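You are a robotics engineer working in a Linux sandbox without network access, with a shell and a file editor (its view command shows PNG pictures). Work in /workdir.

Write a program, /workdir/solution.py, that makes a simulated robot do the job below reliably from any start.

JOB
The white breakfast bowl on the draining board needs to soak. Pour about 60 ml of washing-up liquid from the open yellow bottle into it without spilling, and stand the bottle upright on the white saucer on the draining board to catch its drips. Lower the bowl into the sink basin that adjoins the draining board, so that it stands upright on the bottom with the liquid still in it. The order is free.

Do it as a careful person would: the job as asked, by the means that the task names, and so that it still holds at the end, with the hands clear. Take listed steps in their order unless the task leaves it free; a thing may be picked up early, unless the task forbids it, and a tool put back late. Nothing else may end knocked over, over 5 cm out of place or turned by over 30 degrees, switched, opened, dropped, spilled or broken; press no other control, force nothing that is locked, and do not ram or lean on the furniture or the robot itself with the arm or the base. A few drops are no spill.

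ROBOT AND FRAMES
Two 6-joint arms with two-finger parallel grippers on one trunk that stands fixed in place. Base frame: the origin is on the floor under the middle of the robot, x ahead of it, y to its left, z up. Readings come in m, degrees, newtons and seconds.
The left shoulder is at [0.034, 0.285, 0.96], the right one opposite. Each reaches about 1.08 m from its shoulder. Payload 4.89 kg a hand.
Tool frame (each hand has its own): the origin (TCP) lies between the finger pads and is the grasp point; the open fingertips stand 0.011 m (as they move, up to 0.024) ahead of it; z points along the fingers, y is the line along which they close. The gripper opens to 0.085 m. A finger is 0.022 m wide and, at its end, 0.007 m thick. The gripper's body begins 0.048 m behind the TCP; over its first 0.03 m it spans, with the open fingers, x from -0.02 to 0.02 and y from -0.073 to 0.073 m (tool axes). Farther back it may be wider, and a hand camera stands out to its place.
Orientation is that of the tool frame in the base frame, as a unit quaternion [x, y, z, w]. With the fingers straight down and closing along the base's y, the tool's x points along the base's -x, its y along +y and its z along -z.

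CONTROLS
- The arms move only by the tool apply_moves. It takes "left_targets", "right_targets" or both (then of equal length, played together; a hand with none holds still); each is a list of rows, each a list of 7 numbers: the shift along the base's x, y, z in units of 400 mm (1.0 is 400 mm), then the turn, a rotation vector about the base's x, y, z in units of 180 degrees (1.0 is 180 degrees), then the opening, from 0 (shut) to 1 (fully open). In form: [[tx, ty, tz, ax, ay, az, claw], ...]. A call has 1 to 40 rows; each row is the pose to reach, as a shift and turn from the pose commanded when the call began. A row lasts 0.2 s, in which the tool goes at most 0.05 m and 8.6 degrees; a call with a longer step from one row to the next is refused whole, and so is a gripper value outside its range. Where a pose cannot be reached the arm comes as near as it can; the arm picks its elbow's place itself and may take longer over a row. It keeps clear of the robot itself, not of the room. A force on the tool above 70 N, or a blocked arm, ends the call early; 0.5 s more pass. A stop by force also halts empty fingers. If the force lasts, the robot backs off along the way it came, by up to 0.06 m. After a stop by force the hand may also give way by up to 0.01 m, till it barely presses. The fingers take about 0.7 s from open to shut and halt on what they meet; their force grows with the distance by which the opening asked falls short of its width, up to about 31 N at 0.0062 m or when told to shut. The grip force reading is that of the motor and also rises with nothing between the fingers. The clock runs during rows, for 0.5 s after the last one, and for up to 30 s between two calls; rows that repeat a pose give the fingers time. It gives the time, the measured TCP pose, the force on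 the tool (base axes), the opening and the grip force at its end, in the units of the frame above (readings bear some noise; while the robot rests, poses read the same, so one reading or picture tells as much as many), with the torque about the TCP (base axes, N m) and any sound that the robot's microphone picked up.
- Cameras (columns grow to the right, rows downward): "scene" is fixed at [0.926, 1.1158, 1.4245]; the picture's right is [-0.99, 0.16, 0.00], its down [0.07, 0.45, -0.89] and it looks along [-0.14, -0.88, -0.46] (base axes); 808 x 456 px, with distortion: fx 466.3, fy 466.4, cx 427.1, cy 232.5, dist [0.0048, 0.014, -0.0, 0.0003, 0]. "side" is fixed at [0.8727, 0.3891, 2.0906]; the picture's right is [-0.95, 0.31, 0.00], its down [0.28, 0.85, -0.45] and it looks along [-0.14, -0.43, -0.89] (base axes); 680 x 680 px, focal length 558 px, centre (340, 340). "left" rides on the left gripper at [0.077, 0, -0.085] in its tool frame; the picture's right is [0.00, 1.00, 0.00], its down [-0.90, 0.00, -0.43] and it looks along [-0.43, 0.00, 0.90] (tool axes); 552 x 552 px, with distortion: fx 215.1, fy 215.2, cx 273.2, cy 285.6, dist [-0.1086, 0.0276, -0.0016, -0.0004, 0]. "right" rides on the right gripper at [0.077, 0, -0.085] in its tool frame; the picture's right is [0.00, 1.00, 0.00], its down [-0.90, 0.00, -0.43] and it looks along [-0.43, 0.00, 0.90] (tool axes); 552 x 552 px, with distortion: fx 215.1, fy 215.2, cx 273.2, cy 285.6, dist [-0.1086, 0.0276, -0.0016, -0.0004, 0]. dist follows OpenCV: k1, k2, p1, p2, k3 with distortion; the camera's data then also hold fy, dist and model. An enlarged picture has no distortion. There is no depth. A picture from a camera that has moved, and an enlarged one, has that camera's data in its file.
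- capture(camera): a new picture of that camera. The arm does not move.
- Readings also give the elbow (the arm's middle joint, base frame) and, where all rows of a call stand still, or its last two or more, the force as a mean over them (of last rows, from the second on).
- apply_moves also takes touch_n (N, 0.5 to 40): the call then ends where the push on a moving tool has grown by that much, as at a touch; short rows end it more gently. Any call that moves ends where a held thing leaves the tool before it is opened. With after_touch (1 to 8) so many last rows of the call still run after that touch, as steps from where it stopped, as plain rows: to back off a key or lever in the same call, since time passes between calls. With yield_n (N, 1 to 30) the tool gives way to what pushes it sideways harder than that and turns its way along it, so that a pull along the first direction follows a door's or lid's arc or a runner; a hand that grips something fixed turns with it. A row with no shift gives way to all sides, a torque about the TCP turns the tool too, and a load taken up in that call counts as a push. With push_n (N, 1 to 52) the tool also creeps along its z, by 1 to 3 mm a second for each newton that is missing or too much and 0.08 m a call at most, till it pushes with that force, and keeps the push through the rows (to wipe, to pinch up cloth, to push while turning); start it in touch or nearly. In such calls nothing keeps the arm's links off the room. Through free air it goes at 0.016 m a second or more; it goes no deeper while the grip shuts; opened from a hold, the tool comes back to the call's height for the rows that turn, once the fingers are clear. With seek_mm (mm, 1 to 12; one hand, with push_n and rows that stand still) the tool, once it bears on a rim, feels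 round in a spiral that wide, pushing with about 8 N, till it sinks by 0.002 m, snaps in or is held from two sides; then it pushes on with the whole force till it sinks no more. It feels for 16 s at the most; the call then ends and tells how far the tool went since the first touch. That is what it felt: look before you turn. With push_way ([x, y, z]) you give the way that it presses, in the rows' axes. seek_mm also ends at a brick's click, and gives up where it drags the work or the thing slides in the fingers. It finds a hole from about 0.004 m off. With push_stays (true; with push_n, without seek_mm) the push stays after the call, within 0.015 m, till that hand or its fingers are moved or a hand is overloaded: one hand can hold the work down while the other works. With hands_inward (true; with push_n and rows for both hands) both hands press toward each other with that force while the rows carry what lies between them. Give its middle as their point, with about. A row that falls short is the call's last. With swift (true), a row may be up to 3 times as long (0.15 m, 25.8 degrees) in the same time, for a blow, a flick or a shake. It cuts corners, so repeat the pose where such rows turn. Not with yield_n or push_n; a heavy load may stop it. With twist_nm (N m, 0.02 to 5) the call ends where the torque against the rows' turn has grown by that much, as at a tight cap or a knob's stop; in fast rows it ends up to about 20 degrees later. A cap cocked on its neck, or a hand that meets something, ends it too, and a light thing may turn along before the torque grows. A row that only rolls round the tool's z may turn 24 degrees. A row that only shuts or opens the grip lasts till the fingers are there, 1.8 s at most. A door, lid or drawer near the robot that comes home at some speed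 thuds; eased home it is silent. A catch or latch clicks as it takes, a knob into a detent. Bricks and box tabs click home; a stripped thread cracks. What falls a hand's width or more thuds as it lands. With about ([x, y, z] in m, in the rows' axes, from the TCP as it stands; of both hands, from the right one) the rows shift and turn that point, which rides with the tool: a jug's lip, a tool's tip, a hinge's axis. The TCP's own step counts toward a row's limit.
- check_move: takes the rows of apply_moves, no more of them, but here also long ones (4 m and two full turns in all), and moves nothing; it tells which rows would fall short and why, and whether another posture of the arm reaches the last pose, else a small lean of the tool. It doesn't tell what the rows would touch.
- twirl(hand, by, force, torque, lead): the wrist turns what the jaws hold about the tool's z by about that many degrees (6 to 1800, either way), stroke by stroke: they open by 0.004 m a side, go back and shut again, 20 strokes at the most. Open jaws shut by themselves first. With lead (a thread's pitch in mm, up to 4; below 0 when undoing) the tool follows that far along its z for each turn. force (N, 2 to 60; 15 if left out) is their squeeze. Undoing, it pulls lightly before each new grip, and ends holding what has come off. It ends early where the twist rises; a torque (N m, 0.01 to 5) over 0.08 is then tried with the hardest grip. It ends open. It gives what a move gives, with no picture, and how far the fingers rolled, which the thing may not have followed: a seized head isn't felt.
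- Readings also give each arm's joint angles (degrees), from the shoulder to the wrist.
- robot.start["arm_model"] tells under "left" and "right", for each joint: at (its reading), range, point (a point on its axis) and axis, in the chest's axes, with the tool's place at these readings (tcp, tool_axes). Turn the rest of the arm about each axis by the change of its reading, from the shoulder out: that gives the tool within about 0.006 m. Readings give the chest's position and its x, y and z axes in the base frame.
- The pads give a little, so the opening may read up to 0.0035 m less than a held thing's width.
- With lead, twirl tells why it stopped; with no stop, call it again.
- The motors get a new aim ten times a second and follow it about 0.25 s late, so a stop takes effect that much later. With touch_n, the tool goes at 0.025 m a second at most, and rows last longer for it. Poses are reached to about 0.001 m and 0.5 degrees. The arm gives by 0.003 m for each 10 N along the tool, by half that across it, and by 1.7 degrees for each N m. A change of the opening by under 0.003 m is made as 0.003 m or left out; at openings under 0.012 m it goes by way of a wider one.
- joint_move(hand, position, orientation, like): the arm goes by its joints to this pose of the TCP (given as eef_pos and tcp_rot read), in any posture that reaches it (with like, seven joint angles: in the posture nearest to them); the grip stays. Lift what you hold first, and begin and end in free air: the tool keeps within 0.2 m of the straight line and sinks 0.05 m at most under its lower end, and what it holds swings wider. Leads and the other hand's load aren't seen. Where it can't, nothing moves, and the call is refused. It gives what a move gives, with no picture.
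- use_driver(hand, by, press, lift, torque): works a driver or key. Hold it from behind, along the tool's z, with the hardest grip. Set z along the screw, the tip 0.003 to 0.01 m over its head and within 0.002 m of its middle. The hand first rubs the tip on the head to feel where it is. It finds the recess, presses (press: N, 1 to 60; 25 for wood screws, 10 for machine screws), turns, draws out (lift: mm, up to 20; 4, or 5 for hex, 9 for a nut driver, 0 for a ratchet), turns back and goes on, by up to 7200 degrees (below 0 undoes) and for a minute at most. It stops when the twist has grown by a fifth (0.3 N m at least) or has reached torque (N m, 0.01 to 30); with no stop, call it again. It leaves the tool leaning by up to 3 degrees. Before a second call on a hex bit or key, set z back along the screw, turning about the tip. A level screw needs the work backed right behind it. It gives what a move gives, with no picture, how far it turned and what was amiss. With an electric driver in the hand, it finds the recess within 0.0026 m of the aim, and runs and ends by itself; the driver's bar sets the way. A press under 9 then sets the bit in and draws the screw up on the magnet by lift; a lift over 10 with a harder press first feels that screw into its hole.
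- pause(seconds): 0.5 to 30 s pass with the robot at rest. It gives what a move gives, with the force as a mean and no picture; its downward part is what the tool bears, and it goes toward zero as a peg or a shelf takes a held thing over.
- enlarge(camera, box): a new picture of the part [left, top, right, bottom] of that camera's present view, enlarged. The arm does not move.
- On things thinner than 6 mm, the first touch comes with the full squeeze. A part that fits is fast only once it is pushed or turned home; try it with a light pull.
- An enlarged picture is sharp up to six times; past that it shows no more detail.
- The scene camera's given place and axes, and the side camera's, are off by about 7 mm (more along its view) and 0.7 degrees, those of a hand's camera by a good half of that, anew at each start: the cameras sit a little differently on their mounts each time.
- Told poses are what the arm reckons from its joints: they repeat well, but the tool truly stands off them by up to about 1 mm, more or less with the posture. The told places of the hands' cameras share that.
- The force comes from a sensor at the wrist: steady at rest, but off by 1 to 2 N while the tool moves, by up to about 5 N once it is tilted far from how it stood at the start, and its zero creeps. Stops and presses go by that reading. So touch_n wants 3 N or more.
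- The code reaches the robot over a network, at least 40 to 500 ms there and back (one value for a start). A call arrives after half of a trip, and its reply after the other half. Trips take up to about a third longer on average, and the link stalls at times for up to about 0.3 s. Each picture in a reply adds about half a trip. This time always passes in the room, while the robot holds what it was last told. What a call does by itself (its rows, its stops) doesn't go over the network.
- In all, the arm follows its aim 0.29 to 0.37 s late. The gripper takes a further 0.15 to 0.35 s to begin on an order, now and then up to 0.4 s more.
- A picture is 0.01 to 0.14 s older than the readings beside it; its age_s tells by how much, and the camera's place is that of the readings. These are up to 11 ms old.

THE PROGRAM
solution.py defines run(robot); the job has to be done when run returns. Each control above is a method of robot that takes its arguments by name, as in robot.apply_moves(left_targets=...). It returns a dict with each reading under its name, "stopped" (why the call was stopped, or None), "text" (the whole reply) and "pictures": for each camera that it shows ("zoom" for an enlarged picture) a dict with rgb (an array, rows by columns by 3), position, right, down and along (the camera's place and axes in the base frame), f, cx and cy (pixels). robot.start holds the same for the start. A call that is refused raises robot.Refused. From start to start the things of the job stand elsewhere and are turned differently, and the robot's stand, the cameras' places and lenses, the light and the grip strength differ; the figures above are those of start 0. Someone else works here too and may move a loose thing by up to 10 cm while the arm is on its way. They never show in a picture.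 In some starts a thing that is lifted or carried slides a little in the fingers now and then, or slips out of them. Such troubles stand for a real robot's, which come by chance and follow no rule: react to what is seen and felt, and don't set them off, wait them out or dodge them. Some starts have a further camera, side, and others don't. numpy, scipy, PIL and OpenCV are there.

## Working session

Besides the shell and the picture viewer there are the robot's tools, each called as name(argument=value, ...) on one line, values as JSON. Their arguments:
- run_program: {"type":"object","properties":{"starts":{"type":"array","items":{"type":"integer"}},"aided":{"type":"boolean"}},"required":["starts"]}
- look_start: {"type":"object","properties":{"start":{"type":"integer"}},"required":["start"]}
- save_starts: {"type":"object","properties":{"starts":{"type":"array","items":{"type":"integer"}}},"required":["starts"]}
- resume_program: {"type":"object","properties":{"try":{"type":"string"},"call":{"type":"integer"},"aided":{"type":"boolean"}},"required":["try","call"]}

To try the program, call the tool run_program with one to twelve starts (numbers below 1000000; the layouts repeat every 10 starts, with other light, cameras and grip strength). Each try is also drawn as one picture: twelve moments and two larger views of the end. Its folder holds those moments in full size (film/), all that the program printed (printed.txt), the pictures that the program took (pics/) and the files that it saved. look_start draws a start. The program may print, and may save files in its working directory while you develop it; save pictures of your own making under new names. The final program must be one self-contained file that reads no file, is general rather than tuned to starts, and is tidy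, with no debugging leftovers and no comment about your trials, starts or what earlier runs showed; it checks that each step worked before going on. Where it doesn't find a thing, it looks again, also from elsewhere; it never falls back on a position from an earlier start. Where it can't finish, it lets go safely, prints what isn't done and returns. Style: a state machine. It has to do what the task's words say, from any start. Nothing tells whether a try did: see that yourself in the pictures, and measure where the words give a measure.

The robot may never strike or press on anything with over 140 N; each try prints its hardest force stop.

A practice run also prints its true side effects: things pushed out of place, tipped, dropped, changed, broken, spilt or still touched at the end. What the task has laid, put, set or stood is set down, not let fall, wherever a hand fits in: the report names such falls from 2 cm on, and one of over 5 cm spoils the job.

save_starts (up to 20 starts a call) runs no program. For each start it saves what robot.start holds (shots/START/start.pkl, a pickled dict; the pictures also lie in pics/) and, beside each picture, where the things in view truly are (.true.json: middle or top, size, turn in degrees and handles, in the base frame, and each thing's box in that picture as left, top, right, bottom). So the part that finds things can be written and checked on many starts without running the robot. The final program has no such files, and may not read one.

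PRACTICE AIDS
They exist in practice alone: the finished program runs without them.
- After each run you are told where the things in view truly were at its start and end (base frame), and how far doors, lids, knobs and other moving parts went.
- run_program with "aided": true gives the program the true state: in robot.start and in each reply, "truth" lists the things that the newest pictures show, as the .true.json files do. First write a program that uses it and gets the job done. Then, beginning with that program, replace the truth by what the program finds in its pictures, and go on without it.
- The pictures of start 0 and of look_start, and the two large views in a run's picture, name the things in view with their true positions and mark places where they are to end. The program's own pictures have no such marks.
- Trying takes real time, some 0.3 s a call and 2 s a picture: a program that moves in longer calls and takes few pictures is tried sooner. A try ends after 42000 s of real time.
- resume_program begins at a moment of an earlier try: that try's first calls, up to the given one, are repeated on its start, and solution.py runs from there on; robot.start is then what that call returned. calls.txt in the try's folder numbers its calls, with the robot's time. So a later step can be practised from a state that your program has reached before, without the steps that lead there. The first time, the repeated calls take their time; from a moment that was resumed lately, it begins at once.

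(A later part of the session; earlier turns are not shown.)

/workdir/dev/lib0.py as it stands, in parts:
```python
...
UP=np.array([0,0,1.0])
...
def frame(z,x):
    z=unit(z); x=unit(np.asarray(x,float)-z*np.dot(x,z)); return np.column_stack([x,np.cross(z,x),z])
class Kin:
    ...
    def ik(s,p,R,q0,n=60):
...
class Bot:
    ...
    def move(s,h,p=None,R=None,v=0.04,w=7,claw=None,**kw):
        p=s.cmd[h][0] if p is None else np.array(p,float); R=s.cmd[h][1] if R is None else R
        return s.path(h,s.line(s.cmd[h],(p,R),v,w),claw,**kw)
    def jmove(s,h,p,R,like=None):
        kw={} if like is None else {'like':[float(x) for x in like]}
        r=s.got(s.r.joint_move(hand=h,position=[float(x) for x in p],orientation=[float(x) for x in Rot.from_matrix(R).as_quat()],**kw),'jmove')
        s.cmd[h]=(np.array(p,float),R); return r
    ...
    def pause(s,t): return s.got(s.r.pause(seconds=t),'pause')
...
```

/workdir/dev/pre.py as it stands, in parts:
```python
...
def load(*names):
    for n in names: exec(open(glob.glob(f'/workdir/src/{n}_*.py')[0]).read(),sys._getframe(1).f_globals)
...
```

```bash
cd /workdir && ls runs && cat runs/009_start16/printed.txt | head -60; cat dev/e4.py; ls runs/004_start0 runs/005_start0; cat runs/005_start0/printed.txt | head -80; cat runs/004_start0/printed.txt | head -80
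```

```text
002_start0
003_start0
004_start0
005_start0
007_start5
007_start8
008_start5
008_start8
009_start10
009_start11
009_start12
009_start13
009_start14
009_start16
009_start17
009_start19
bottle moved [0. 0. 0.]
bottle moved [0. 0. 0.] {'name': 'washing-up liquid bottle', 'centre': [0.697, -0.336, 1.03], 'size': [0.078, 0.078, 0.298], 'yaw': -38.0, 'tilt': 2, 'foot_top_z': [0.879, 1.18]}
grip 0.0733 19.3 {'name': 'washing-up liquid bottle', 'centre': [0.697, -0.335, 1.03], 'size': [0.078, 0.078, 0.298], 'yaw': -38.0, 'tilt': 1, 'foot_top_z': [0.879, 1.18]}
lift [ 0.42  0.   -7.01] 0.0733 {'name': 'washing-up liquid bottle', 'centre': [0.701, -0.335, 1.05], 'size': [0.078, 0.078, 0.298], 'yaw': -38.0, 'tilt': 1, 'foot_top_z': [0.9, 1.2]}
WEIGHT [ 0.42  0.   -7.01] [ 0.42 -0.38 -6.86] {'name': 'washing-up liquid bottle', 'centre': [0.702, -0.335, 1.129], 'size': [0.078, 0.078, 0.298], 'yaw': -38.0, 'tilt': 2, 'foot_top_z': [0.979, 1.279]} [ 0.6969 -0.3363  1.1292]
bowl moved [0. 0. 0.] {'name': 'washing-up liquid bottle', 'centre': [0.744, -0.198, 1.129], 'size': [0.078, 0.078, 0.298], 'yaw': -45.0, 'tilt': 1, 'foot_top_z': [0.979, 1.279]} [ 0.7388 -0.1991  1.1297]
tilted {'name': 'washing-up liquid bottle', 'centre': [0.744, -0.218, 1.059], 'size': [0.078, 0.078, 0.298], 'yaw': -29.0, 'tilt': 55, 'foot_top_z': [0.929, 1.189]} [ 0.739  -0.2194  1.0593] [-1.0, 1.0, -4.3] [0.38, 0.41, -0.24]
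saucer moved [0. 0. 0.]
off [ 0.004   0.0033 -0.0005]
STOP move stopped in row 10 (right hand): the force on the tool changed by as much as was asked; the commanded pose now lies on the row's line, as far along as the tool got
touch stopped in row 10 (right hand): the force on the tool changed by as much as was asked; the commanded pose now lies on the row's line, as far along as the tool got [0.     0.0002 0.    ] [0.55 0.31 2.76] {'name': 'washing-up liquid bottle', 'centre': [0.973, -0.075, 1.038], 'size': [0.078, 0.078, 0.298], 'yaw': -18.0, 'tilt': 1, 'foot_top_z': [0.887, 1.188]}
placed {'name': 'washing-up liquid bottle', 'centre': [0.976, -0.074, 1.037], 'size': [0.078, 0.078, 0.298], 'yaw': -17.0, 'tilt': 0, 'foot_top_z': [0.888, 1.186]} {'name': 'saucer', 'centre': [0.973, -0.075, 0.888], 'size': [0.136, 0.136, 0.016], 'yaw': 63.0, 'tilt': 0, 'foot_top_z': [0.88, 0.896]}
bowl moved [0. 0. 0.]
bowl moved [-0.088 -0.01  -0.002]
bowl grip 0.0061 18.8 [0.04 0.21 0.18] {'name': 'breakfast bowl', 'centre': [0.649, -0.042, 0.913], 'size': [0.136, 0.129, 0.064], 'yaw': 100.0, 'tilt': 3, 'foot_top_z': [0.878, 0.948]}
bowl lift [ 0.5   0.23 -3.17] 0.0061 {'name': 'breakfast bowl', 'centre': [0.649, -0.042, 0.974], 'size': [0.136, 0.129, 0.064], 'yaw': 99.0, 'tilt': 3, 'foot_top_z': [0.939, 1.009]} [ 0.651 -0.039  0.912]
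low {'name': 'breakfast bowl', 'centre': [0.788, 0.257, 0.624], 'size': [0.136, 0.129, 0.064], 'yaw': -2.0, 'tilt': 3, 'foot_top_z': [0.588, 0.659]} [0.79  0.255 0.622] [-6.8, 74.7, 0.0, 41.9, 91.6, 71.3, -55.9]
STOP move stopped in row 13 (left hand): the force on the tool changed by as much as was asked; the commanded pose now lies on the row's line, as far along as the tool got
touch stopped in row 13 (left hand): the force on the tool changed by as much as was asked; the commanded pose now lies on the row's line, as far along as the tool got [0.8342 0.2993 0.6161] [ 0.59  0.07 -0.46] [-0.01, -0.13, -0.03] {'name': 'breakfast bowl', 'centre': [0.788, 0.257, 0.594], 'size': [0.136, 0.129, 0.064], 'yaw': -1.0, 'tilt': 4, 'foot_top_z': [0.557, 0.632]}
released {'name': 'breakfast bowl', 'centre': [0.788, 0.256, 0.592], 'size': [0.136, 0.129, 0.064], 'yaw': 0.0, 'tilt': 0, 'foot_top_z': [0.56, 0.624]}
end {'name': 'breakfast bowl', 'centre': [0.788, 0.256, 0.592], 'size': [0.136, 0.129, 0.064], 'yaw': 0.0, 'tilt': 0, 'foot_top_z': [0.56, 0.624]} real 399.81569504737854
def run(robot):
    b=Bot(robot); b.pause(0.5); b=Bot2(b)
    try:
        bw=np.array([0.697,-0.044,0.913]); sc=np.array([0.983,-0.074,0.891])
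        R0=frame([1,0,0],UP); RS=frame([0.94,0.34,0],UP)
        st=dict(h=0.14)
        def pose(th,lip):
            R=rv([-1,0,0],th)@R0
            return lip-R@np.array([0.299-st['h'],0,0]),R
        tgt=np.array([0.697,-0.055,0.995])
        def tiltpath(a,z):
            out=[]
            for th in np.linspace(a,z,22):
                l=tgt.copy(); s=np.sin(np.radians(min(th,88)))
                l[1]=tgt[1]-0.16*(1-s); l[2]=0.995+0.285*np.cos(np.radians(min(th,88)))**1.0-0.01*s
                out.append(pose(th,l+[0,0,0.01*s-0.285*np.cos(np.radians(88))*s]))
            return out
        def watch(off,top):
            p,R=lookpose(bw+off,bw,top,12); b.move('left',p,R,w=8)
        def zoom(tag):
            t=time.time()
            r=b.got(robot.enlarge(camera='left',box=boxof(campic(b,'left'),circle(bw+0.032*UP,0.075))),'zoom '+tag); print(tag,'zoom took',time.time()-t, r['pictures']['zoom']['rgb'].shape,r['pictures']['zoom']['f'])
        def weigh(n):
            b.move('right',sc+[0,0,st['h']+0.09],RS,v=0.03); b.move('right',sc+[0,0,st['h']+0.012],v=0.02)
            r=b.move('right',sc+[0,0,st['h']-0.01],v=0.003,touch_n=3)
            z=b.meas('right')[0][2]; print('touch',z,r['stopped'],r['right_ft_force'])
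            base=np.array([sc[0],sc[1],z]); W=[]
            b.move('right',base+0.001*UP); b.move('right',claw=1)
            for i in range(n):
                b.move('right',base); b.move('right',claw=0); b.move('right',base+0.004*UP)
                b.pause(0.5); f0=b.pause(1)['right_mean force'][2]
                b.move('right',claw=1); f1=b.pause(1)['right_mean force'][2]; W.append(f1-f0)
            print('weights',np.round(W,2),np.mean(W),b.thing('bottle'))
            b.move('right',sc+[0,0,0.14]); b.move('right',claw=0); st['h']=0.14
            b.move('right',sc+[0,0,0.24],v=0.02)
        def up():
            P=tiltpath(88,0); b.move('right',*P[0],w=4); b.path('right',P[1:])
        def down():
            P=tiltpath(0,88); b.move('right',*P[0],v=0.03); b.path('right',P[1:])
        def views(tag):
            watch([-0.02,0.08,0.2],[0,-1,0]); zoom(tag+' a')
            watch([0.08,0.05,0.19],[-0.5,-1,0]); zoom(tag+' b')
            watch([-0.10,0.02,0.19],[0.3,-1,0]); zoom(tag+' c')
            watch([-0.02,0.12,0.24],[0,-1,0])
        def flow(angles,n=8):
            for th in angles:
                r=b.path('right',[pose(th,tgt)]); out=[]
                for i in range(n):
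                    r=b.pause(0.5); out.append(r['right_mean force'][2])
                print('flow',th,r['right_joint angles'][-1],r['right_tcp_rot'],r['time_s'],np.round(np.array(out)-out[0],2),b.thing('bottle')['tilt'])
        watch([-0.02,0.14,0.26],[0,-1,0]); up(); weigh(6); views('L0')
        b.got(robot.enlarge(camera='scene',box=[390,150,480,240]),'zoom scene')
        down(); flow([91,91.5,92,92.4,92.8]); up(); weigh(6); views('L1')
        down(); flow([92,92.6,93,93.4]); up(); weigh(6); views('L2')
        down(); flow([93,93.6,94.4]); up(); weigh(6); views('L3')
        down(); flow([94.4,95.2,96.2]); up(); weigh(6); views('L4')
    finally:
        b.dump()
def Bot2(b):
    for h in ('left','right'): b.cmd[h]=b.meas(h)
    b.claw={'left':1,'right':0}
    return b
runs/004_start0:
calls.txt
film
film.png
log.pkl
pics
printed.txt
solution.py

runs/005_start0:
calls.txt
film
film.png
log.pkl
pics
printed.txt
solution.py
STOP move stopped in row 6 (right hand): the force on the tool changed by as much as was asked; the commanded pose now lies on the row's line, as far along as the tool got
touch 1.0323 stopped in row 6 (right hand): the force on the tool changed by as much as was asked; the commanded pose now lies on the row's line, as far along as the tool got [2.9, 1.6, -6.4]
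weights [ 4.66  5.92 -2.22  5.07  6.33  6.11] 4.3116666666666665 {'name': 'washing-up liquid bottle', 'centre': [0.988, -0.073, 1.037], 'size': [0.078, 0.078, 0.298], 'yaw': 35.0, 'tilt': 0, 'foot_top_z': [0.888, 1.186]}
L0 a zoom took 1.4388132095336914 (552, 552, 3) 644.2
L0 b zoom took 1.3933289051055908 (552, 552, 3) 656.4
L0 c zoom took 1.2720041275024414 (552, 552, 3) 647.5
flow 91 -91.1 [0.496, 0.506, 0.494, 0.504] 215.1 [0.   0.08 0.12 0.07 0.07 0.11 0.12 0.16] 91
flow 91.5 -91.4 [0.495, 0.507, 0.492, 0.505] 226.5 [ 0.    0.01 -0.01 -0.04 -0.05  0.01 -0.01 -0.02] 91
flow 92 -91.9 [0.492, 0.508, 0.492, 0.508] 237.8 [ 0.   -0.01  0.    0.02 -0.01 -0.05 -0.05 -0.01] 92
flow 92.4 -92.4 [0.49, 0.511, 0.489, 0.51] 249.3 [0.   0.01 0.01 0.01 0.   0.05 0.01 0.01] 92
flow 92.8 -92.7 [0.489, 0.514, 0.486, 0.51] 260.7 [ 0.   -0.02 -0.02 -0.03 -0.03  0.    0.03  0.03] 93
STOP move stopped in row 5 (right hand): the force on the tool changed by as much as was asked; the commanded pose now lies on the row's line, as far along as the tool got
touch 1.037 stopped in row 5 (right hand): the force on the tool changed by as much as was asked; the commanded pose now lies on the row's line, as far along as the tool got [1.5, 1.8, -5.4]
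weights [5.29 6.01 5.41 5.72 5.19 5.11] 5.454999999999999 {'name': 'washing-up liquid bottle', 'centre': [0.99, -0.072, 1.037], 'size': [0.078, 0.078, 0.298], 'yaw': 35.0, 'tilt': 1, 'foot_top_z': [0.888, 1.187]}
L1 a zoom took 1.7365496158599854 (552, 552, 3) 648.1
L1 b zoom took 1.6613519191741943 (552, 552, 3) 655.7
L1 c zoom took 1.50907564163208 (552, 552, 3) 643.9
flow 92 -91.7 [0.492, 0.51, 0.492, 0.506] 380.4 [0.   0.15 0.24 0.33 0.39 0.44 0.49 0.57] 92
flow 92.6 -92.3 [0.489, 0.51, 0.492, 0.509] 391.8 [ 0.   -0.01  0.04  0.08  0.1   0.11  0.13  0.19] 92
flow 93 -92.6 [0.488, 0.512, 0.489, 0.51] 403.2 [0.   0.02 0.07 0.1  0.14 0.13 0.14 0.22] 93
flow 93.4 -93.0 [0.487, 0.515, 0.487, 0.511] 414.6 [0.   0.04 0.09 0.1  0.1  0.1  0.13 0.14] 93
STOP move stopped in row 3 (right hand): the force on the tool changed by as much as was asked; the commanded pose now lies on the row's line, as far along as the tool got
touch 1.044 stopped in row 3 (right hand): the force on the tool changed by as much as was asked; the commanded pose now lies on the row's line, as far along as the tool got [2.9, 1.6, -2.9]
weights [ 4.61  4.25  4.52  3.48  4.6  -2.89] 3.095 {'name': 'washing-up liquid bottle', 'centre': [0.99, -0.071, 1.037], 'size': [0.078, 0.078, 0.298], 'yaw': 35.0, 'tilt': 1, 'foot_top_z': [0.888, 1.187]}
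L2 a zoom took 1.5869178771972656 (552, 552, 3) 648.4
L2 b zoom took 1.6503877639770508 (552, 552, 3) 655.7
L2 c zoom took 1.6784987449645996 (552, 552, 3) 643.9
flow 93 -93.5 [0.487, 0.514, 0.482, 0.516] 531.8 [ 0.    0.   -0.03 -0.06 -0.05 -0.1  -0.12 -0.09] 94
flow 93.6 -93.5 [0.487, 0.514, 0.482, 0.516] 543.1 [ 0.    0.   -0.03 -0.02 -0.04 -0.03 -0.02 -0.04] 94
flow 94.4 -94.6 [0.48, 0.517, 0.479, 0.522] 554.5 [0.   0.02 0.05 0.05 0.04 0.07 0.06 0.03] 95
STOP move stopped in row 4 (right hand): the force on the tool changed by as much as was asked; the commanded pose now lies on the row's line, as far along as the tool got
touch 1.0399 stopped in row 4 (right hand): the force on the tool changed by as much as was asked; the commanded pose now lies on the row's line, as far along as the tool got [1.6, 1.4, -3.4]
weights [3.83 2.67 4.23 4.45 4.53 4.32] 4.005 {'name': 'washing-up liquid bottle', 'centre': [0.991, -0.072, 1.037], 'size': [0.078, 0.078, 0.298], 'yaw': 35.0, 'tilt': 1, 'foot_top_z': [0.888, 1.187]}
L3 a zoom took 1.583275318145752 (552, 552, 3) 643.9
L3 b zoom took 1.6427299976348877 (552, 552, 3) 655.7
L3 c zoom took 1.4845776557922363 (552, 552, 3) 648.1
flow 94.4 -94.3 [0.483, 0.519, 0.479, 0.518] 672.1 [ 0.    0.02  0.04  0.02 -0.01 -0.03 -0.06 -0.07] 94
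flow 95.2 -95.2 [0.478, 0.523, 0.474, 0.523] 683.5 [ 0.    0.06  0.05 -0.01  0.   -0.01  0.   -0.04] 95
flow 96.2 -96.2 [0.474, 0.526, 0.47, 0.526] 694.9 [0.   0.01 0.04 0.02 0.01 0.01 0.05 0.03] 96
STOP move stopped in row 7 (right hand): the force on the tool changed by as much as was asked; the commanded pose now lies on the row's line, as far along as the tool got
touch 1.0316 stopped in row 7 (right hand): the force on the tool changed by as much as was asked; the commanded pose now lies on the row's line, as far along as the tool got [1.5, 1.5, -5.8]
weights [4.57 4.04 3.34 4.36 3.67 3.58] 3.926666666666667 {'name': 'washing-up liquid bottle', 'centre': [0.992, -0.071, 1.038], 'size': [0.078, 0.078, 0.298], 'yaw': 35.0, 'tilt': 1, 'foot_top_z': [0.887, 1.188]}
L4 a zoom took 1.6964170932769775 (552, 552, 3) 644.2
L4 b zoom took 1.6334288120269775 (552, 552, 3) 655.7
L4 c zoom took 2.3643996715545654 (552, 552, 3) 643.9
89.0 99.1 [2.31, 1.98, -7.57] [0.08, -0.42, -0.26] []
1.8193204402923584
90.0 102.8 [2.19, 1.53, -8.91] [0.09, -0.63, -0.18] []
2.197563886642456
91.0 106.3 [2.13, 2.38, -8.06] [0.08, -0.44, -0.33] []
2.4450111389160156
92.0 109.8 [2.46, 2.28, -8.62] [0.1, -0.52, -0.29] []
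2.0543525218963623
93.0 113.4 [1.93, 2.68, -8.19] [-0.02, -0.5, -0.35] []
37.76909613609314
94.0 117.0 [1.9, 2.59, -7.44] [-0.06, -0.5, -0.33] []
31.058268070220947
95.0 120.5 [2.39, 2.33, -7.57] [-0.08, -0.61, -0.32] []
34.804152965545654
96.0 124.0 [2.36, 2.55, -6.44] [-0.1, -0.51, -0.35] []
31.29368829727173
[{'name': 'washing-up liquid bottle', 'centre': [0.697, -0.208, 1.011], 'size': [0.078, 0.078, 0.298], 'yaw': -2.0, 'tilt': 95, 'foot_top_z': [0.952, 1.07]}, {'name': 'breakfast bowl', 'centre': [0.697, -0.044, 0.913], 'size': [0.136, 0.129, 0.064], 'yaw': -72.0, 'tilt': 2, 'foot_top_z': [0.878, 0.948]}, {'name': 'saucer', 'centre': [0.983, -0.074, 0.888], 'size': [0.136, 0.136, 0.016], 'yaw': -105.0, 'tilt': 0, 'foot_top_z': [0.88, 0.896]}, {'name': 'right sink bowl', 'top': [0.885, 0.365, 0.56], 'size': [0.54, 0.43], 'yaw': -90.0}, {'name': 'washing-up liquid bottle cap', 'centre': [1.0, -0.35, 0.893], 'size': [0.034, 0.034, 0.026], 'yaw': -90.0, 'tilt': 0, 'foot_top_z': [0.88, 0.906]}]
```

View /workdir/start0/pics/000_scene.png

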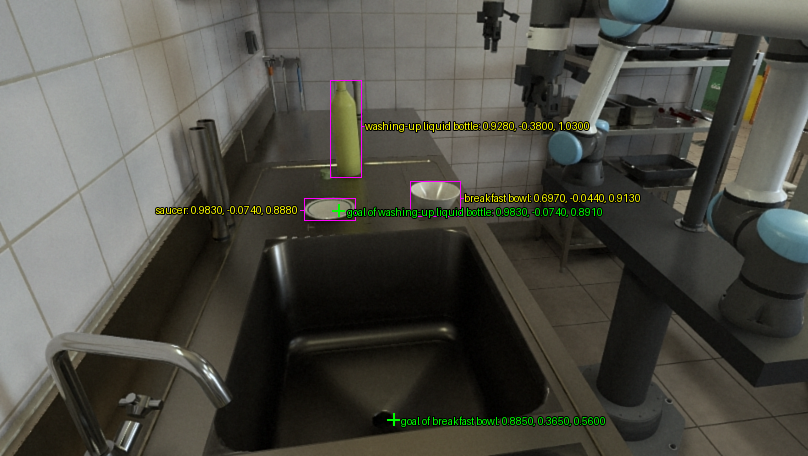

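View /workdir/start0/pics/000_side.png

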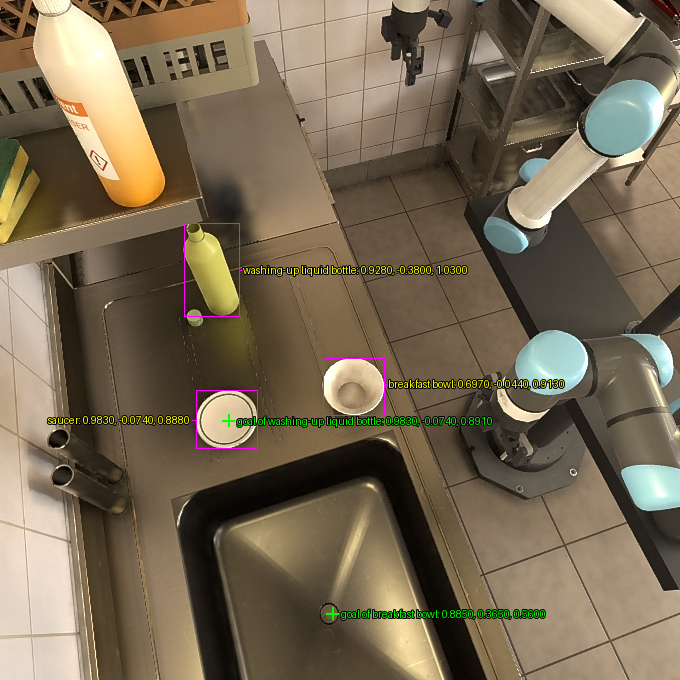

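```bash
cd /workdir && for r in 009_start10 009_start11 009_start12 009_start13 009_start14 009_start16 009_start17 009_start19; do echo $r; sed -n 1,14p runs/$r/calls.txt | cut -c1-110; done; python3 - <<'E'
import pickle
L=pickle.load(open('runs/009_start10/log.pkl','rb'))
for tag,r in L[1:8]:
    print(tag,list(r.keys())); print(r['text'][:700]); 
    for c,p in r.get('pictures',{}).items(): print({k:v for k,v in p.items() if k!='rgb'})
for tag,r in L:
    if tag.startswith('zoom'):
        print(tag,r['text']); print({k:v for k,v in r['pictures']['zoom'].items() if k!='rgb'}); break
E
cat dev/t_sink.py dev/t_sink2.py; nproc; free -g
```

```text
009_start10
1 2.7 s apply_moves
2 6.8 s joint_move
3 8.5 s apply_moves
4 9.8 s pause
5 10.1 s capture
6 14.1 s apply_moves
7 15.6 s pause
8 16.0 s capture
9 19.2 s apply_moves
10 20.5 s pause
11 20.9 s capture
12 21.4 s enlarge
13 23.8 s apply_moves
14 25.4 s pause
009_start11
1 2.9 s apply_moves
2 6.9 s joint_move
3 8.5 s apply_moves
4 9.8 s pause
5 10.1 s capture
6 14.0 s apply_moves
7 15.3 s pause
8 15.6 s capture
9 18.8 s apply_moves
10 20.2 s pause
11 20.4 s capture
12 20.9 s enlarge
13 23.0 s apply_moves
14 24.3 s pause
009_start12
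1 2.8 s apply_moves
2 6.6 s joint_move
3 8.0 s apply_moves
4 9.1 s pause
5 9.2 s capture
6 12.9 s apply_moves
7 14.1 s pause
8 14.2 s capture
9 17.0 s apply_moves
10 18.1 s pause
11 18.2 s capture
12 18.4 s enlarge
13 20.2 s apply_moves
14 21.4 s pause
009_start13
1 2.6 s apply_moves
2 6.6 s joint_move
3 8.1 s apply_moves
4 9.5 s pause
5 9.8 s capture
6 14.8 s apply_moves
7 16.1 s pause
8 16.5 s capture
9 20.4 s apply_moves
10 21.7 s pause
11 22.0 s capture
12 22.6 s enlarge
13 25.0 s apply_moves
14 26.4 s pause
009_start14
1 1.0 s apply_moves
2 4.8 s joint_move
3 6.1 s apply_moves
4 7.2 s pause
5 7.3 s capture
6 10.9 s apply_moves
7 11.9 s pause
8 12.0 s capture
9 14.8 s apply_moves
10 15.9 s pause
11 16.0 s capture
12 16.1 s enlarge
13 17.9 s apply_moves
14 19.0 s pause
009_start16
1 2.6 s apply_moves
2 6.3 s joint_move
3 7.7 s apply_moves
4 8.8 s pause
5 8.9 s capture
6 12.5 s apply_moves
7 13.6 s pause
8 13.7 s capture
9 16.5 s apply_moves
10 17.6 s pause
11 17.7 s capture
12 17.9 s enlarge
13 19.5 s apply_moves
14 20.6 s pause
009_start17
1 1.6 s apply_moves
2 5.5 s joint_move
3 7.0 s apply_moves
4 8.2 s pause
5 8.4 s capture
6 12.2 s apply_moves
7 13.4 s pause
8 13.6 s capture
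9 16.8 s apply_moves
10 18.0 s pause
11 18.2 s capture
12 18.5 s enlarge
13 20.3 s apply_moves
14 21.5 s pause
009_start19
1 2.9 s apply_moves
2 6.8 s joint_move
3 8.4 s apply_moves
4 9.7 s pause
5 10.0 s capture
6 14.3 s apply_moves
7 15.6 s pause
8 15.9 s capture
9 19.1 s apply_moves
10 20.4 s pause
11 20.7 s capture
12 21.2 s enlarge
13 23.1 s apply_moves
14 24.4 s pause
move ['stopped', 'text', 'time_s', 'left_eef_pos', 'left_tcp_rot', 'left_ft_force', 'left_ft_torque', 'left_opening', 'left_gripper_force', 'left_joint angles', 'left_elbow', 'right_eef_pos', 'right_tcp_rot', 'right_ft_force', 'right_ft_torque', 'right_opening', 'right_gripper_force', 'right_joint angles', 'right_elbow', "right joints allow a turn about the tool's z of", 'chest position', 'chest axes', 'truth', 'pictures']
time_s: 2.7
left_eef_pos: [0.4323, 0.195, 1.2403]
left_tcp_rot: [0.0, 1.0, 0.0, 0.0]
left_ft_force: [-0.4, 0.1, -0.1]
left_ft_torque: [-0.01, -0.03, -0.02]
left_opening: 0.0853
left_gripper_force: 0.0
left_joint angles: [13.2, -8.8, 0.0, 83.6, 74.9, 90.0, 13.2]
left_elbow: [-0.0049, 0.428, 1.3801]
right_eef_pos: [0.3997, -0.6198, 1.2402]
right_tcp_rot: [0.0, 1.0, 0.002, 0.0]
right_ft_force: [0.6, 0.7, -0.3]
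right_ft_torque: [-0.11, 0.07, -0.02]
right_opening: 0.0853
right_gripper_force: 0.0
right_joint angles: [-50.5, -14.3, 0.0, 88.0, 73.5, 89.8, -50.4]
right_elbow: [-0.002, -0.334, 1.3721]
right joints allow a turn about the tool's z of: [220.0, -120.0]
chest position: [-0.0, 0.0, 0.9599]

jmove ['stopped', 'text', 'time_s', 'left_eef_pos', 'left_tcp_rot', 'left_ft_force', 'left_ft_torque', 'left_opening', 'left_gripper_force', 'left_joint angles', 'left_elbow', 'right_eef_pos', 'right_tcp_rot', 'right_ft_force', 'right_ft_torque', 'right_opening', 'right_gripper_force', 'right_joint angles', 'right_elbow', 'chest position', 'chest axes', 'truth', 'pictures']
time_s: 6.8
left_eef_pos: [0.4323, 0.195, 1.2402]
left_tcp_rot: [0.0, 1.0, 0.0, 0.0]
left_ft_force: [-0.1, -0.3, -0.3]
left_ft_torque: [0.06, -0.01, -0.01]
left_opening: 0.0853
left_gripper_force: 0.0
left_joint angles: [13.2, -8.7, 0.0, 83.6, 74.9, 90.0, 13.2]
left_elbow: [-0.004, 0.428, 1.3801]
right_eef_pos: [0.5401, -0.4194, 1.2298]
right_tcp_rot: [0.708, 0.0, 0.706, 0.0]
right_ft_force: [-0.5, -0.8, -2.5]
right_ft_torque: [-0.13, -0.45, 0.05]
right_opening: 0.0853
right_gripper_force: 0.0
right_joint angles: [-34.0, -27.3, 0.0, 118.4, 0.9, -56.0, -0.1]
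right_elbow: [-0.0979, -0.3051, 1.3381]
chest position: [-0.0, 0.0, 0.9599]
chest axes: [[1.0, 0.0, 0.0], [0.0, 1.0, 0.0], [0.0, 0.0, 1.
move ['stopped', 'text', 'time_s', 'left_eef_pos', 'left_tcp_rot', 'left_ft_force', 'left_ft_torque', 'left_opening', 'left_gripper_force', 'left_joint angles', 'left_elbow', 'right_eef_pos', 'right_tcp_rot', 'right_ft_force', 'right_ft_torque', 'right_opening', 'right_gripper_force', 'right_joint angles', 'right_elbow', "right joints allow a turn about the tool's z of", 'chest position', 'chest axes', 'truth', 'pictures']
time_s: 8.5
left_eef_pos: [0.4324, 0.195, 1.2403]
left_tcp_rot: [0.0, 1.0, 0.0, 0.0]
left_ft_force: [-0.4, -0.4, -0.5]
left_ft_torque: [0.07, -0.04, -0.01]
left_opening: 0.0853
left_gripper_force: 0.1
left_joint angles: [13.2, -8.7, 0.0, 83.6, 74.9, 90.0, 13.2]
left_elbow: [-0.005, 0.4281, 1.38]
right_eef_pos: [0.5398, -0.4, 1.2104]
right_tcp_rot: [0.774, 0.054, 0.629, -0.045]
right_ft_force: [-0.9, -0.8, -2.2]
right_ft_torque: [-0.04, -0.46, 0.03]
right_opening: 0.0853
right_gripper_force: 0.0
right_joint angles: [-36.2, -21.9, 0.0, 111.7, -16.4, -46.8, -11.1]
right_elbow: [-0.0641, -0.321, 1.354]
right joints allow a turn about the tool's z of: [180.0, -160.0]
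chest position: [-0.0, 0.0, 0
pause ['stopped', 'text', 'time_s', 'left_eef_pos', 'left_tcp_rot', 'left_ft_force', 'left_mean force', 'left_ft_torque', 'left_opening', 'left_gripper_force', 'left_joint angles', 'left_elbow', 'right_eef_pos', 'right_tcp_rot', 'right_ft_force', 'right_mean force', 'right_ft_torque', 'right_opening', 'right_gripper_force', 'right_joint angles', 'right_elbow', 'chest position', 'chest axes', 'truth', 'pictures']
time_s: 9.8
left_eef_pos: [0.4324, 0.195, 1.2403]
left_tcp_rot: [0.0, 1.0, 0.0, 0.0]
left_ft_force: [-0.3, -0.5, -0.2]
left_mean force: [-0.38, -0.4, -0.15]
left_ft_torque: [0.07, -0.04, -0.02]
left_opening: 0.0853
left_gripper_force: 0.0
left_joint angles: [13.2, -8.7, 0.0, 83.6, 74.9, 90.0, 13.2]
left_elbow: [-0.004, 0.4281, 1.38]
right_eef_pos: [0.54, -0.3998, 1.2105]
right_tcp_rot: [0.774, 0.054, 0.63, -0.045]
right_ft_force: [-0.9, -0.2, -2.0]
right_mean force: [-0.91, -0.37, -2.03]
right_ft_torque: [-0.07, -0.43, -0.05]
right_opening: 0.0853
right_gripper_force: 0.0
right_joint angles: [-36.2, -21.8, 0.0, 111.7, -16.3, -46.8, -11.1]
right_elbow: [-0.0631, -0.321, 1.355]
chest position:
cap right survey ['stopped', 'text', 'taken', 'truth', 'pictures']
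taken
{'position': array([ 0.4739, -0.4097,  1.3029]), 'right': array([ 0.1423, -0.9898, -0.0014]), 'down': array([-0.6002, -0.0852, -0.7953]), 'along': array([ 0.7871,  0.1141, -0.6062]), 'f': 215.1, 'cx': 273.2, 'cy': 285.6, 'fy': 215.2, 'dist': array([-0.1086,  0.0276, -0.0016, -0.0004,  0.    ]), 'model': 'radial', 'age_s': 0.023}
move ['stopped', 'text', 'time_s', 'left_eef_pos', 'left_tcp_rot', 'left_ft_force', 'left_ft_torque', 'left_opening', 'left_gripper_force', 'left_joint angles', 'left_elbow', 'right_eef_pos', 'right_tcp_rot', 'right_ft_force', 'right_ft_torque', 'right_opening', 'right_gripper_force', 'right_joint angles', 'right_elbow', "left joints allow a turn about the tool's z of", 'chest position', 'chest axes', 'truth', 'pictures']
time_s: 14.1
left_eef_pos: [0.7597, 0.5106, 1.1534]
left_tcp_rot: [-0.622, 0.7, -0.336, -0.102]
left_ft_force: [0.6, 1.1, -0.8]
left_ft_torque: [-0.2, 0.02, -0.13]
left_opening: 0.0853
left_gripper_force: 0.1
left_joint angles: [-31.8, 23.6, 0.0, 66.8, 84.3, 49.3, 49.3]
left_elbow: [0.2091, 0.5039, 1.349]
right_eef_pos: [0.54, -0.3998, 1.2104]
right_tcp_rot: [0.774, 0.054, 0.63, -0.046]
right_ft_force: [-0.6, -0.4, -2.3]
right_ft_torque: [-0.07, -0.45, -0.03]
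right_opening: 0.0853
right_gripper_force: 0.0
right_joint angles: [-36.2, -21.8, 0.0, 111.7, -16.4, -46.8, -11.1]
right_elbow: [-0.0629, -0.321, 1.3541]
left joints allow a turn about the tool's z of: [220.0, -120.0]
chest position: [-
pause ['stopped', 'text', 'time_s', 'left_eef_pos', 'left_tcp_rot', 'left_ft_force', 'left_mean force', 'left_ft_torque', 'left_opening', 'left_gripper_force', 'left_joint angles', 'left_elbow', 'right_eef_pos', 'right_tcp_rot', 'right_ft_force', 'right_mean force', 'right_ft_torque', 'right_opening', 'right_gripper_force', 'right_joint angles', 'right_elbow', 'chest position', 'chest axes', 'truth', 'pictures']
time_s: 15.6
left_eef_pos: [0.7598, 0.5108, 1.1529]
left_tcp_rot: [-0.623, 0.7, -0.336, -0.1]
left_ft_force: [0.7, 0.5, -0.5]
left_mean force: [0.73, 0.66, -0.78]
left_ft_torque: [-0.1, 0.02, -0.12]
left_opening: 0.0853
left_gripper_force: 0.1
left_joint angles: [-31.8, 23.6, 0.0, 67.0, 84.6, 49.3, 49.3]
left_elbow: [0.208, 0.5041, 1.3491]
right_eef_pos: [0.5399, -0.3999, 1.2105]
right_tcp_rot: [0.774, 0.054, 0.63, -0.045]
right_ft_force: [-1.1, -0.4, -2.2]
right_mean force: [-0.77, -0.38, -2.34]
right_ft_torque: [-0.06, -0.44, -0.04]
right_opening: 0.0853
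right_gripper_force: 0.0
right_joint angles: [-36.2, -21.9, 0.0, 111.7, -16.4, -46.8, -11.1]
right_elbow: [-0.0641, -0.3211, 1.3539]
ches
zoom left saucer 7.78 times; it has an f, cx and cy of its own
{'position': array([0.6996, 0.1601, 1.3398]), 'right': array([-0.9654, -0.1186, -0.232 ]), 'down': array([ 0.008 ,  0.8767, -0.4811]), 'along': array([ 0.2604, -0.4663, -0.8454]), 'f': 1674.3, 'cx': 693.5, 'cy': 212.3, 'age_s': 0.04}
exec(open('dev/lib0.py').read())
s=pickle.load(open('shots/0/start.pkl','rb'))
K=Kin(s,'left')
def caps(q):
    p,R,pts,axs=K.fk(q); z=R[:,2]
    w1=pts[3]; w2=pts[4]; w3=p-0.242*z; lat=unit(w2-w1); d5=unit(w3-w2)
    el=pts[2]; el=el+lat*np.dot(w1-el,lat)
    cam=p+R@[0.077,0,-0.1]
    return dict(fore=(el,w1,0.04),w1=(w1-0.02*lat,w1+0.12*lat,0.042),w2=(w2-0.01*d5,w2+0.11*d5,0.042),w3=(w3-0.02*z,w3+0.15*z,0.045),
       grip=(p-0.06*z-0.04*R[:,1],p-0.06*z+0.04*R[:,1],0.025),cam=(cam,cam,0.035))
def dist(X,cy):
    inside=np.minimum(np.minimum(X[:,0]-0.65,1.13-X[:,0]),0.29-np.abs(X[:,1]-cy))
    up=X[:,2]-0.88
    d=np.where(inside>0,np.where(up>0,np.hypot(inside,up),inside),up)
    return np.where(X[:,0]<0.585,np.hypot(0.585-X[:,0],np.maximum(up,0)),d)
def clear(q,cy):
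    return {k:dist(a+np.linspace(0,1,25)[:,None]*(b-a),cy).min()-r for k,(a,b,r) in caps(q).items()}
def grasp(c,phi,tilt,sgn):
    o=np.array([np.cos(phi),np.sin(phi),0]); z=-o*np.sin(tilt)-UP*np.cos(tilt)
    return c+o*0.061+UP*0.056,frame(z,sgn*np.cross(UP,o))
if __name__=='__main__':
  for cy in (0.365,):
   for tilt in (30,22):
    for name,q0 in (('plain',[0,50,0,60,90,90,0]),('flip',[0,50,0,60,-40,-90,0])):
      res=[]
      for phi in range(0,360,20):
        best=None
        for x in np.arange(0.76,1.02,0.02):
          for dy in (-0.12,0,0.12):
            for sgn in (1,):
                p,R=grasp(np.array([x,cy+dy,0.56]),np.radians(phi),np.radians(tilt),sgn)
                K.rng[6]=[-720,720]
                q,e=K.ik(p,R,q0,40)
                if e>1e-3 or np.sign(q[5])!=np.sign(q0[5]): continue
                c=clear(q,cy); m=min(c.values())
                if best is None or m>best[0]: best=(round(m,3),min(c,key=c.get),phi,round(x,2),dy,q.round(0))
        if best and best[0]>0.0: print(cy,tilt,name,*best)
exec(open('dev/t_sink.py').read().split("if __name__")[0].replace('0.65','0.635').replace('1.13-','1.135-').replace('0.29-','0.30-'))
for cy in(0.315,0.415):
  for x,dy in((0.79,-0.11),(0.79,-0.06),(0.81,-0.08),(0.83,-0.06),(0.80,0),(0.77,-0.08),(0.85,-0.08)):
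    out=[]
    for phi in(15,30,45,60,75,90):
        p,R=grasp(np.array([x,cy+dy,0.56]),np.radians(phi),np.radians(26.5),1)
        q,e=K.ik(p,R,[0,50,0,60,90,90,0],60); c=clear(q,cy); out.append('%d:%.3f%s%s'%(phi,min(c.values()),min(c,key=c.get),'!' if e>1e-3 else ''))
    print(cy,x,dy,out)
2
               total        used        free      shared  buff/cache   available
Mem:               3           0           3           0           0           3
Swap:              0           0           0
```

```bash
cd /workdir && cat > dev/t_reach.py <<'E'
exec(open('dev/lib0.py').read())
import json,glob
def hd(a,pitch=0): a=np.radians(a); p=np.radians(pitch); return np.array([np.cos(a)*np.cos(p),np.sin(a)*np.cos(p),-np.sin(p)])
for n in range(10):
    s=pickle.load(open(f'shots/{n}/start.pkl','rb')); K=Kin(s,'right')
    T={}
    for f in glob.glob(f'shots/{n}/pics/*.true.json'):
        d=json.load(open(f)); d=d['things'] if isinstance(d,dict) and 'things' in d else d
        for t in d: T[t['name']]=t
    sc=np.array(T['saucer']['centre']); bw=np.array(T['breakfast bowl']['centre']); bt=np.array(T['washing-up liquid bottle']['centre'])
    a=np.degrees(np.arctan2(sc[1]+0.42,sc[0]-0.06)); r=np.hypot(sc[1]+0.42,sc[0]-0.06)
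    print(n,'saucer',sc[:2],'r %.3f'%r,'bowl',bw[:2],'bottle',bt[:2],T['washing-up liquid bottle']['tilt'],'L',s['left_eef_pos'],'R',s['right_eef_pos'],s['right_tcp_rot'],s['left_tcp_rot'])
    if n in (0,8):
      for z in (1.04,1.09):
        for da in (-10,0,7,14,20):
            out=[]
            for pitch in (4,0,-2,-4,-8):
                q=[-10,40,0,60,-10,-80,0]; best=0
                for rr in np.arange(0.98,1.12,0.002):
                    p=np.array([0.06,-0.42,z])+rr*hd(a); q,e=K.ik(p,frame(hd(a+da,pitch),UP),q,80)
                    if e>3e-4: break
                    best=rr
                out.append(round(best,3))
            print('   ',z,da,out,q.round(0))
E
python3 dev/t_reach.py; python3 - <<'E'
import pickle
s=pickle.load(open('/workdir/shots/0/start.pkl','rb')); print(s['arm_model']['right']); print(s['arm_model']['left'])
E
```

```text
0 saucer [ 0.983 -0.074] r 0.986 bowl [ 0.697 -0.044] bottle [ 0.928 -0.38 ] 1 L [0.5264, 0.1929, 1.1764] R [0.3913, -0.6275, 1.2427] [0.0, 1.0, 0.0, 0.0] [0.0, 1.0, 0.0, 0.0]
    1.04 -10 [np.float64(1.032), np.float64(1.044), np.float64(1.05), np.float64(1.054), np.float64(1.062)] [ 14.  79.   0.   2.  -2. -94.  -1.]
    1.04 0 [np.float64(1.038), np.float64(1.048), np.float64(1.054), np.float64(1.058), np.float64(1.068)] [ 11.  80.   0.   2.  -2. -81.   1.]
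    1.04 7 [np.float64(1.034), np.float64(1.046), np.float64(1.052), np.float64(1.056), np.float64(1.066)] [  9.  80.   0.   2.  -2. -72.   3.]
    1.04 14 [np.float64(1.028), np.float64(1.04), np.float64(1.046), np.float64(1.05), np.float64(1.06)] [  7.  80.   0.   2.  -1. -63.   4.]
    1.04 20 [np.float64(1.018), np.float64(1.03), np.float64(1.036), np.float64(1.042), np.float64(1.052)] [  6.  80.   0.   2.  -1. -56.   6.]
    1.09 -10 [np.float64(1.018), np.float64(1.032), np.float64(1.038), np.float64(1.042), np.float64(1.052)] [ 14.  76.   0.   2.  -6. -93.  -0.]
    1.09 0 [np.float64(1.024), np.float64(1.036), np.float64(1.042), np.float64(1.048), np.float64(1.056)] [ 11.  75.   0.   2.  -5. -81.   1.]
    1.09 7 [np.float64(1.02), np.float64(1.034), np.float64(1.04), np.float64(1.046), np.float64(1.056)] [  9.  77.   0.   2.  -6. -72.   3.]
    1.09 14 [np.float64(1.014), np.float64(1.026), np.float64(1.032), np.float64(1.038), np.float64(1.05)] [  7.  77.   0.   2.  -5. -63.   4.]
    1.09 20 [np.float64(1.004), np.float64(1.018), np.float64(1.024), np.float64(1.03), np.float64(1.042)] [  5.  77.   0.   2.  -4. -55.   6.]
1 saucer [ 0.999 -0.219] r 0.960 bowl [ 0.733 -0.097] bottle [ 0.701 -0.257] 3 L [0.3739, 0.1042, 1.2789] R [0.3733, -0.6392, 1.1805] [0.0, 1.0, 0.0, 0.0] [0.0, 1.0, 0.0, 0.0]
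2 saucer [ 0.942 -0.116] r 0.933 bowl [ 0.726 -0.137] bottle [ 0.791 -0.27 ] 0 L [0.4457, 0.1629, 1.2433] R [0.4809, -0.2879, 1.2499] [0.0, 1.0, 0.0, 0.0] [-0.001, 1.0, 0.0, -0.001]
3 saucer [ 0.997 -0.202] r 0.962 bowl [ 0.724 -0.108] bottle [ 0.911 -0.429] 4 L [0.5247, 0.1984, 1.1767] R [0.3583, -0.6549, 1.2217] [-0.001, 1.0, 0.0, 0.0] [0.0, 1.0, 0.0, 0.0]
4 saucer [ 0.989 -0.165] r 0.963 bowl [ 0.787 -0.012] bottle [ 0.784 -0.221] 0 L [0.3657, 0.1292, 1.2558] R [0.4151, -0.2286, 1.2738] [0.0, 1.0, 0.0, 0.0] [0.001, 1.0, 0.0, 0.0]
5 saucer [0.96  0.036] r 1.009 bowl [ 0.683 -0.033] bottle [ 0.761 -0.262] 6 L [0.4963, 0.2608, 1.1777] R [0.4079, -0.6025, 1.1831] [0.001, 1.0, 0.0, 0.0] [0.0, 1.0, 0.0, 0.0]
6 saucer [ 0.973 -0.075] r 0.976 bowl [ 0.739 -0.029] bottle [ 0.697 -0.336] 2 L [0.3654, 0.131, 1.2571] R [0.4382, -0.1829, 1.2446] [0.001, 1.0, -0.001, -0.001] [0.0, 1.0, 0.0, 0.0]
7 saucer [ 1.009 -0.137] r 0.990 bowl [ 0.774 -0.119] bottle [ 0.783 -0.403] 1 L [0.3763, 0.095, 1.2275] R [0.4271, -0.2056, 1.2639] [0.0, 1.0, 0.0, 0.0] [0.0, 1.0, 0.0, 0.0]
8 saucer [ 1.064 -0.105] r 1.052 bowl [ 0.761 -0.09 ] bottle [ 0.697 -0.326] 1 L [0.4584, 0.1221, 1.2141] R [0.4803, -0.2886, 1.2364] [0.0, 1.0, 0.0, 0.0] [0.0, 1.0, 0.0, 0.0]
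    1.04 -10 [np.float64(1.032), np.float64(1.044), np.float64(1.05), np.float64(1.054), np.float64(1.062)] [ 11.  79.   0.   2.  -2. -94.  -0.]
    1.04 0 [np.float64(1.038), np.float64(1.048), np.float64(1.054), np.float64(1.058), np.float64(1.068)] [  8.  80.   0.   2.  -2. -81.   1.]
    1.04 7 [np.float64(1.034), np.float64(1.046), np.float64(1.052), np.float64(1.056), np.float64(1.066)] [  6.  80.   0.   2.  -2. -72.   3.]
    1.04 14 [np.float64(1.028), np.float64(1.04), np.float64(1.046), np.float64(1.05), np.float64(1.06)] [  4.  80.   0.   2.  -1. -63.   4.]
    1.04 20 [np.float64(1.018), np.float64(1.03), np.float64(1.036), np.float64(1.042), np.float64(1.052)] [  3.  80.   0.   2.  -0. -56.   6.]
    1.09 -10 [np.float64(1.018), np.float64(1.032), np.float64(1.038), np.float64(1.042), np.float64(1.052)] [ 11.  76.   0.   2.  -6. -93.  -0.]
    1.09 0 [np.float64(1.024), np.float64(1.036), np.float64(1.042), np.float64(1.048), np.float64(1.056)] [  8.  75.   0.   2.  -5. -81.   1.]
    1.09 7 [np.float64(1.02), np.float64(1.034), np.float64(1.04), np.float64(1.046), np.float64(1.056)] [  6.  77.   0.   2.  -6. -72.   3.]
    1.09 14 [np.float64(1.014), np.float64(1.026), np.float64(1.034), np.float64(1.038), np.float64(1.05)] [  4.  77.   0.   2.  -5. -63.   4.]
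    1.09 20 [np.float64(1.004), np.float64(1.018), np.float64(1.024), np.float64(1.03), np.float64(1.042)] [  2.  77.   0.   2.  -4. -55.   6.]
9 saucer [ 0.954 -0.194] r 0.922 bowl [ 0.706 -0.264] bottle [ 0.761 -0.462] 4 L [0.4564, 0.1284, 1.185] R [0.3433, -0.6797, 1.1966] [0.0, 1.0, 0.0, 0.0] [0.0, 1.0, -0.001, 0.001]
{'at': [-52.13, -14.73, 0.0, 87.87, 73.14, 90.0, -52.14], 'range': [[-170.0, 170.0], [-95.0, 112.0], [0.0, 0.0], [2.0, 164.0], [-66.0, 273.0], [-170.0, 170.0], [-175.0, 175.0]], 'point': [[0.06, -0.42, 0.0], [0.1689, -0.3353, 0.0], [0.1689, -0.3353, 0.0], [-0.0008, -0.3304, 0.411], [0.2295, -0.6266, 0.5247], [0.3298, -0.5486, 0.5247], [0.3911, -0.6276, 0.4247]], 'axis': [[0.0, 0.0, 1.0], [0.7894, 0.6138, 0.0], [0.0, 0.0, 0.0], [0.7894, 0.6138, 0.0], [-0.7894, -0.6138, 0.0], [-0.6138, 0.7894, -0.0001], [0.0, -0.0001, -1.0]], 'slides': [False, False, False, False, False, False, False], 'tcp': [0.3911, -0.6276, 0.2827], 'tool_axes': [[-1.0, -0.0001, 0.0], [-0.0001, 1.0, -0.0001], [0.0, -0.0001, -1.0]]}
{'at': [11.0, 1.43, 0.0, 83.64, 85.06, 90.0, 10.98], 'range': [[-170.0, 170.0], [-95.0, 112.0], [0.0, 0.0], [2.0, 164.0], [-66.0, 273.0], [-170.0, 170.0], [-175.0, 175.0]], 'point': [[0.06, 0.42, 0.0], [0.0337, 0.2845, 0.0], [0.0337, 0.2845, 0.0], [0.0691, 0.4111, 0.4249], [0.4524, 0.3366, 0.4586], [0.4282, 0.2119, 0.4586], [0.5264, 0.1929, 0.3586]], 'axis': [[0.0, 0.0, -1.0], [0.1908, 0.9816, 0.0], [0.0, 0.0, 0.0], [0.1908, 0.9816, 0.0], [-0.1908, -0.9816, 0.0], [0.9816, -0.1908, -0.0001], [0.0001, -0.0001, 1.0]], 'slides': [False, False, False, False, False, False, False], 'tcp': [0.5263, 0.1929, 0.2165], 'tool_axes': [[-1.0, 0.0003, 0.0001], [0.0003, 1.0, 0.0001], [-0.0001, 0.0001, -1.0]]}
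```

```bash
cd /workdir && cat > dev/e6.py <<'E'
def run(robot):
    b=Bot(robot)
    b.move('right',[0.40,-0.62,1.24])
    r=robot.check_move(right_targets=[[0.1,0,0,0,0,0,1]]); print({k:v for k,v in r.items() if k!='truth'})
    r=robot.check_move(right_targets=[[0.1,0,0,0,0,0,1],[0.0,-2.0,0,0,0,0,1]]); print({k:v for k,v in r.items() if k!='truth'})
    R=frame([1,0,0],UP); p=np.array([0.54,-0.42,1.23]); b.jmove('right',p,R,[-34,-27,0,118,0,-56,0])
    for x in (1.0,1.03,1.04,1.045,1.05,1.06,1.08):
        r=robot.check_move(right_targets=[[(x-0.54)/0.4,0,0.02/0.4,0,0,0,1]]); print(x,{k:v for k,v in r.items() if k!='truth'})
    r=b.move('right',[1.09,-0.42,1.25]); print(r['stopped'],r['right_eef_pos'],r['right_tcp_rot'],r['right_joint angles'],r['time_s']); print(r['text'])
    r=robot.apply_moves(right_targets=[[-0.025*k,0,0,0,0,0,1] for k in range(1,11)]); print(r['stopped'],r['right_eef_pos'],r['right_tcp_rot'],r['time_s'])
    r=robot.apply_moves(right_targets=[[-0.025*k,0,0,0,0,0,1] for k in range(1,11)]); print(r['stopped'],r['right_eef_pos'],r['right_tcp_rot'],r['time_s'])
    for c in (0.45,0,0.45,1):
        t=r['time_s']; r=robot.apply_moves(right_targets=[[0,0,0,0,0,0,c]]); print(c,r['stopped'],r['right_opening'],r['right_gripper_force'],r['time_s']-t)
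    t=r['time_s']; time.sleep(1.0); r=robot.pause(seconds=0.5); print(r['time_s']-t)
    t=r['time_s']; r=robot.pause(seconds=0.5); print(r['time_s']-t)
    t=r['time_s']; r=robot.apply_moves(right_targets=[[0,0,0,0,0,0,1]]); print(r['time_s']-t,[k for k in r if 'mean' in k])
E
cat dev/lib0.py dev/e6.py > solution.py
```

```text
(no output)
```

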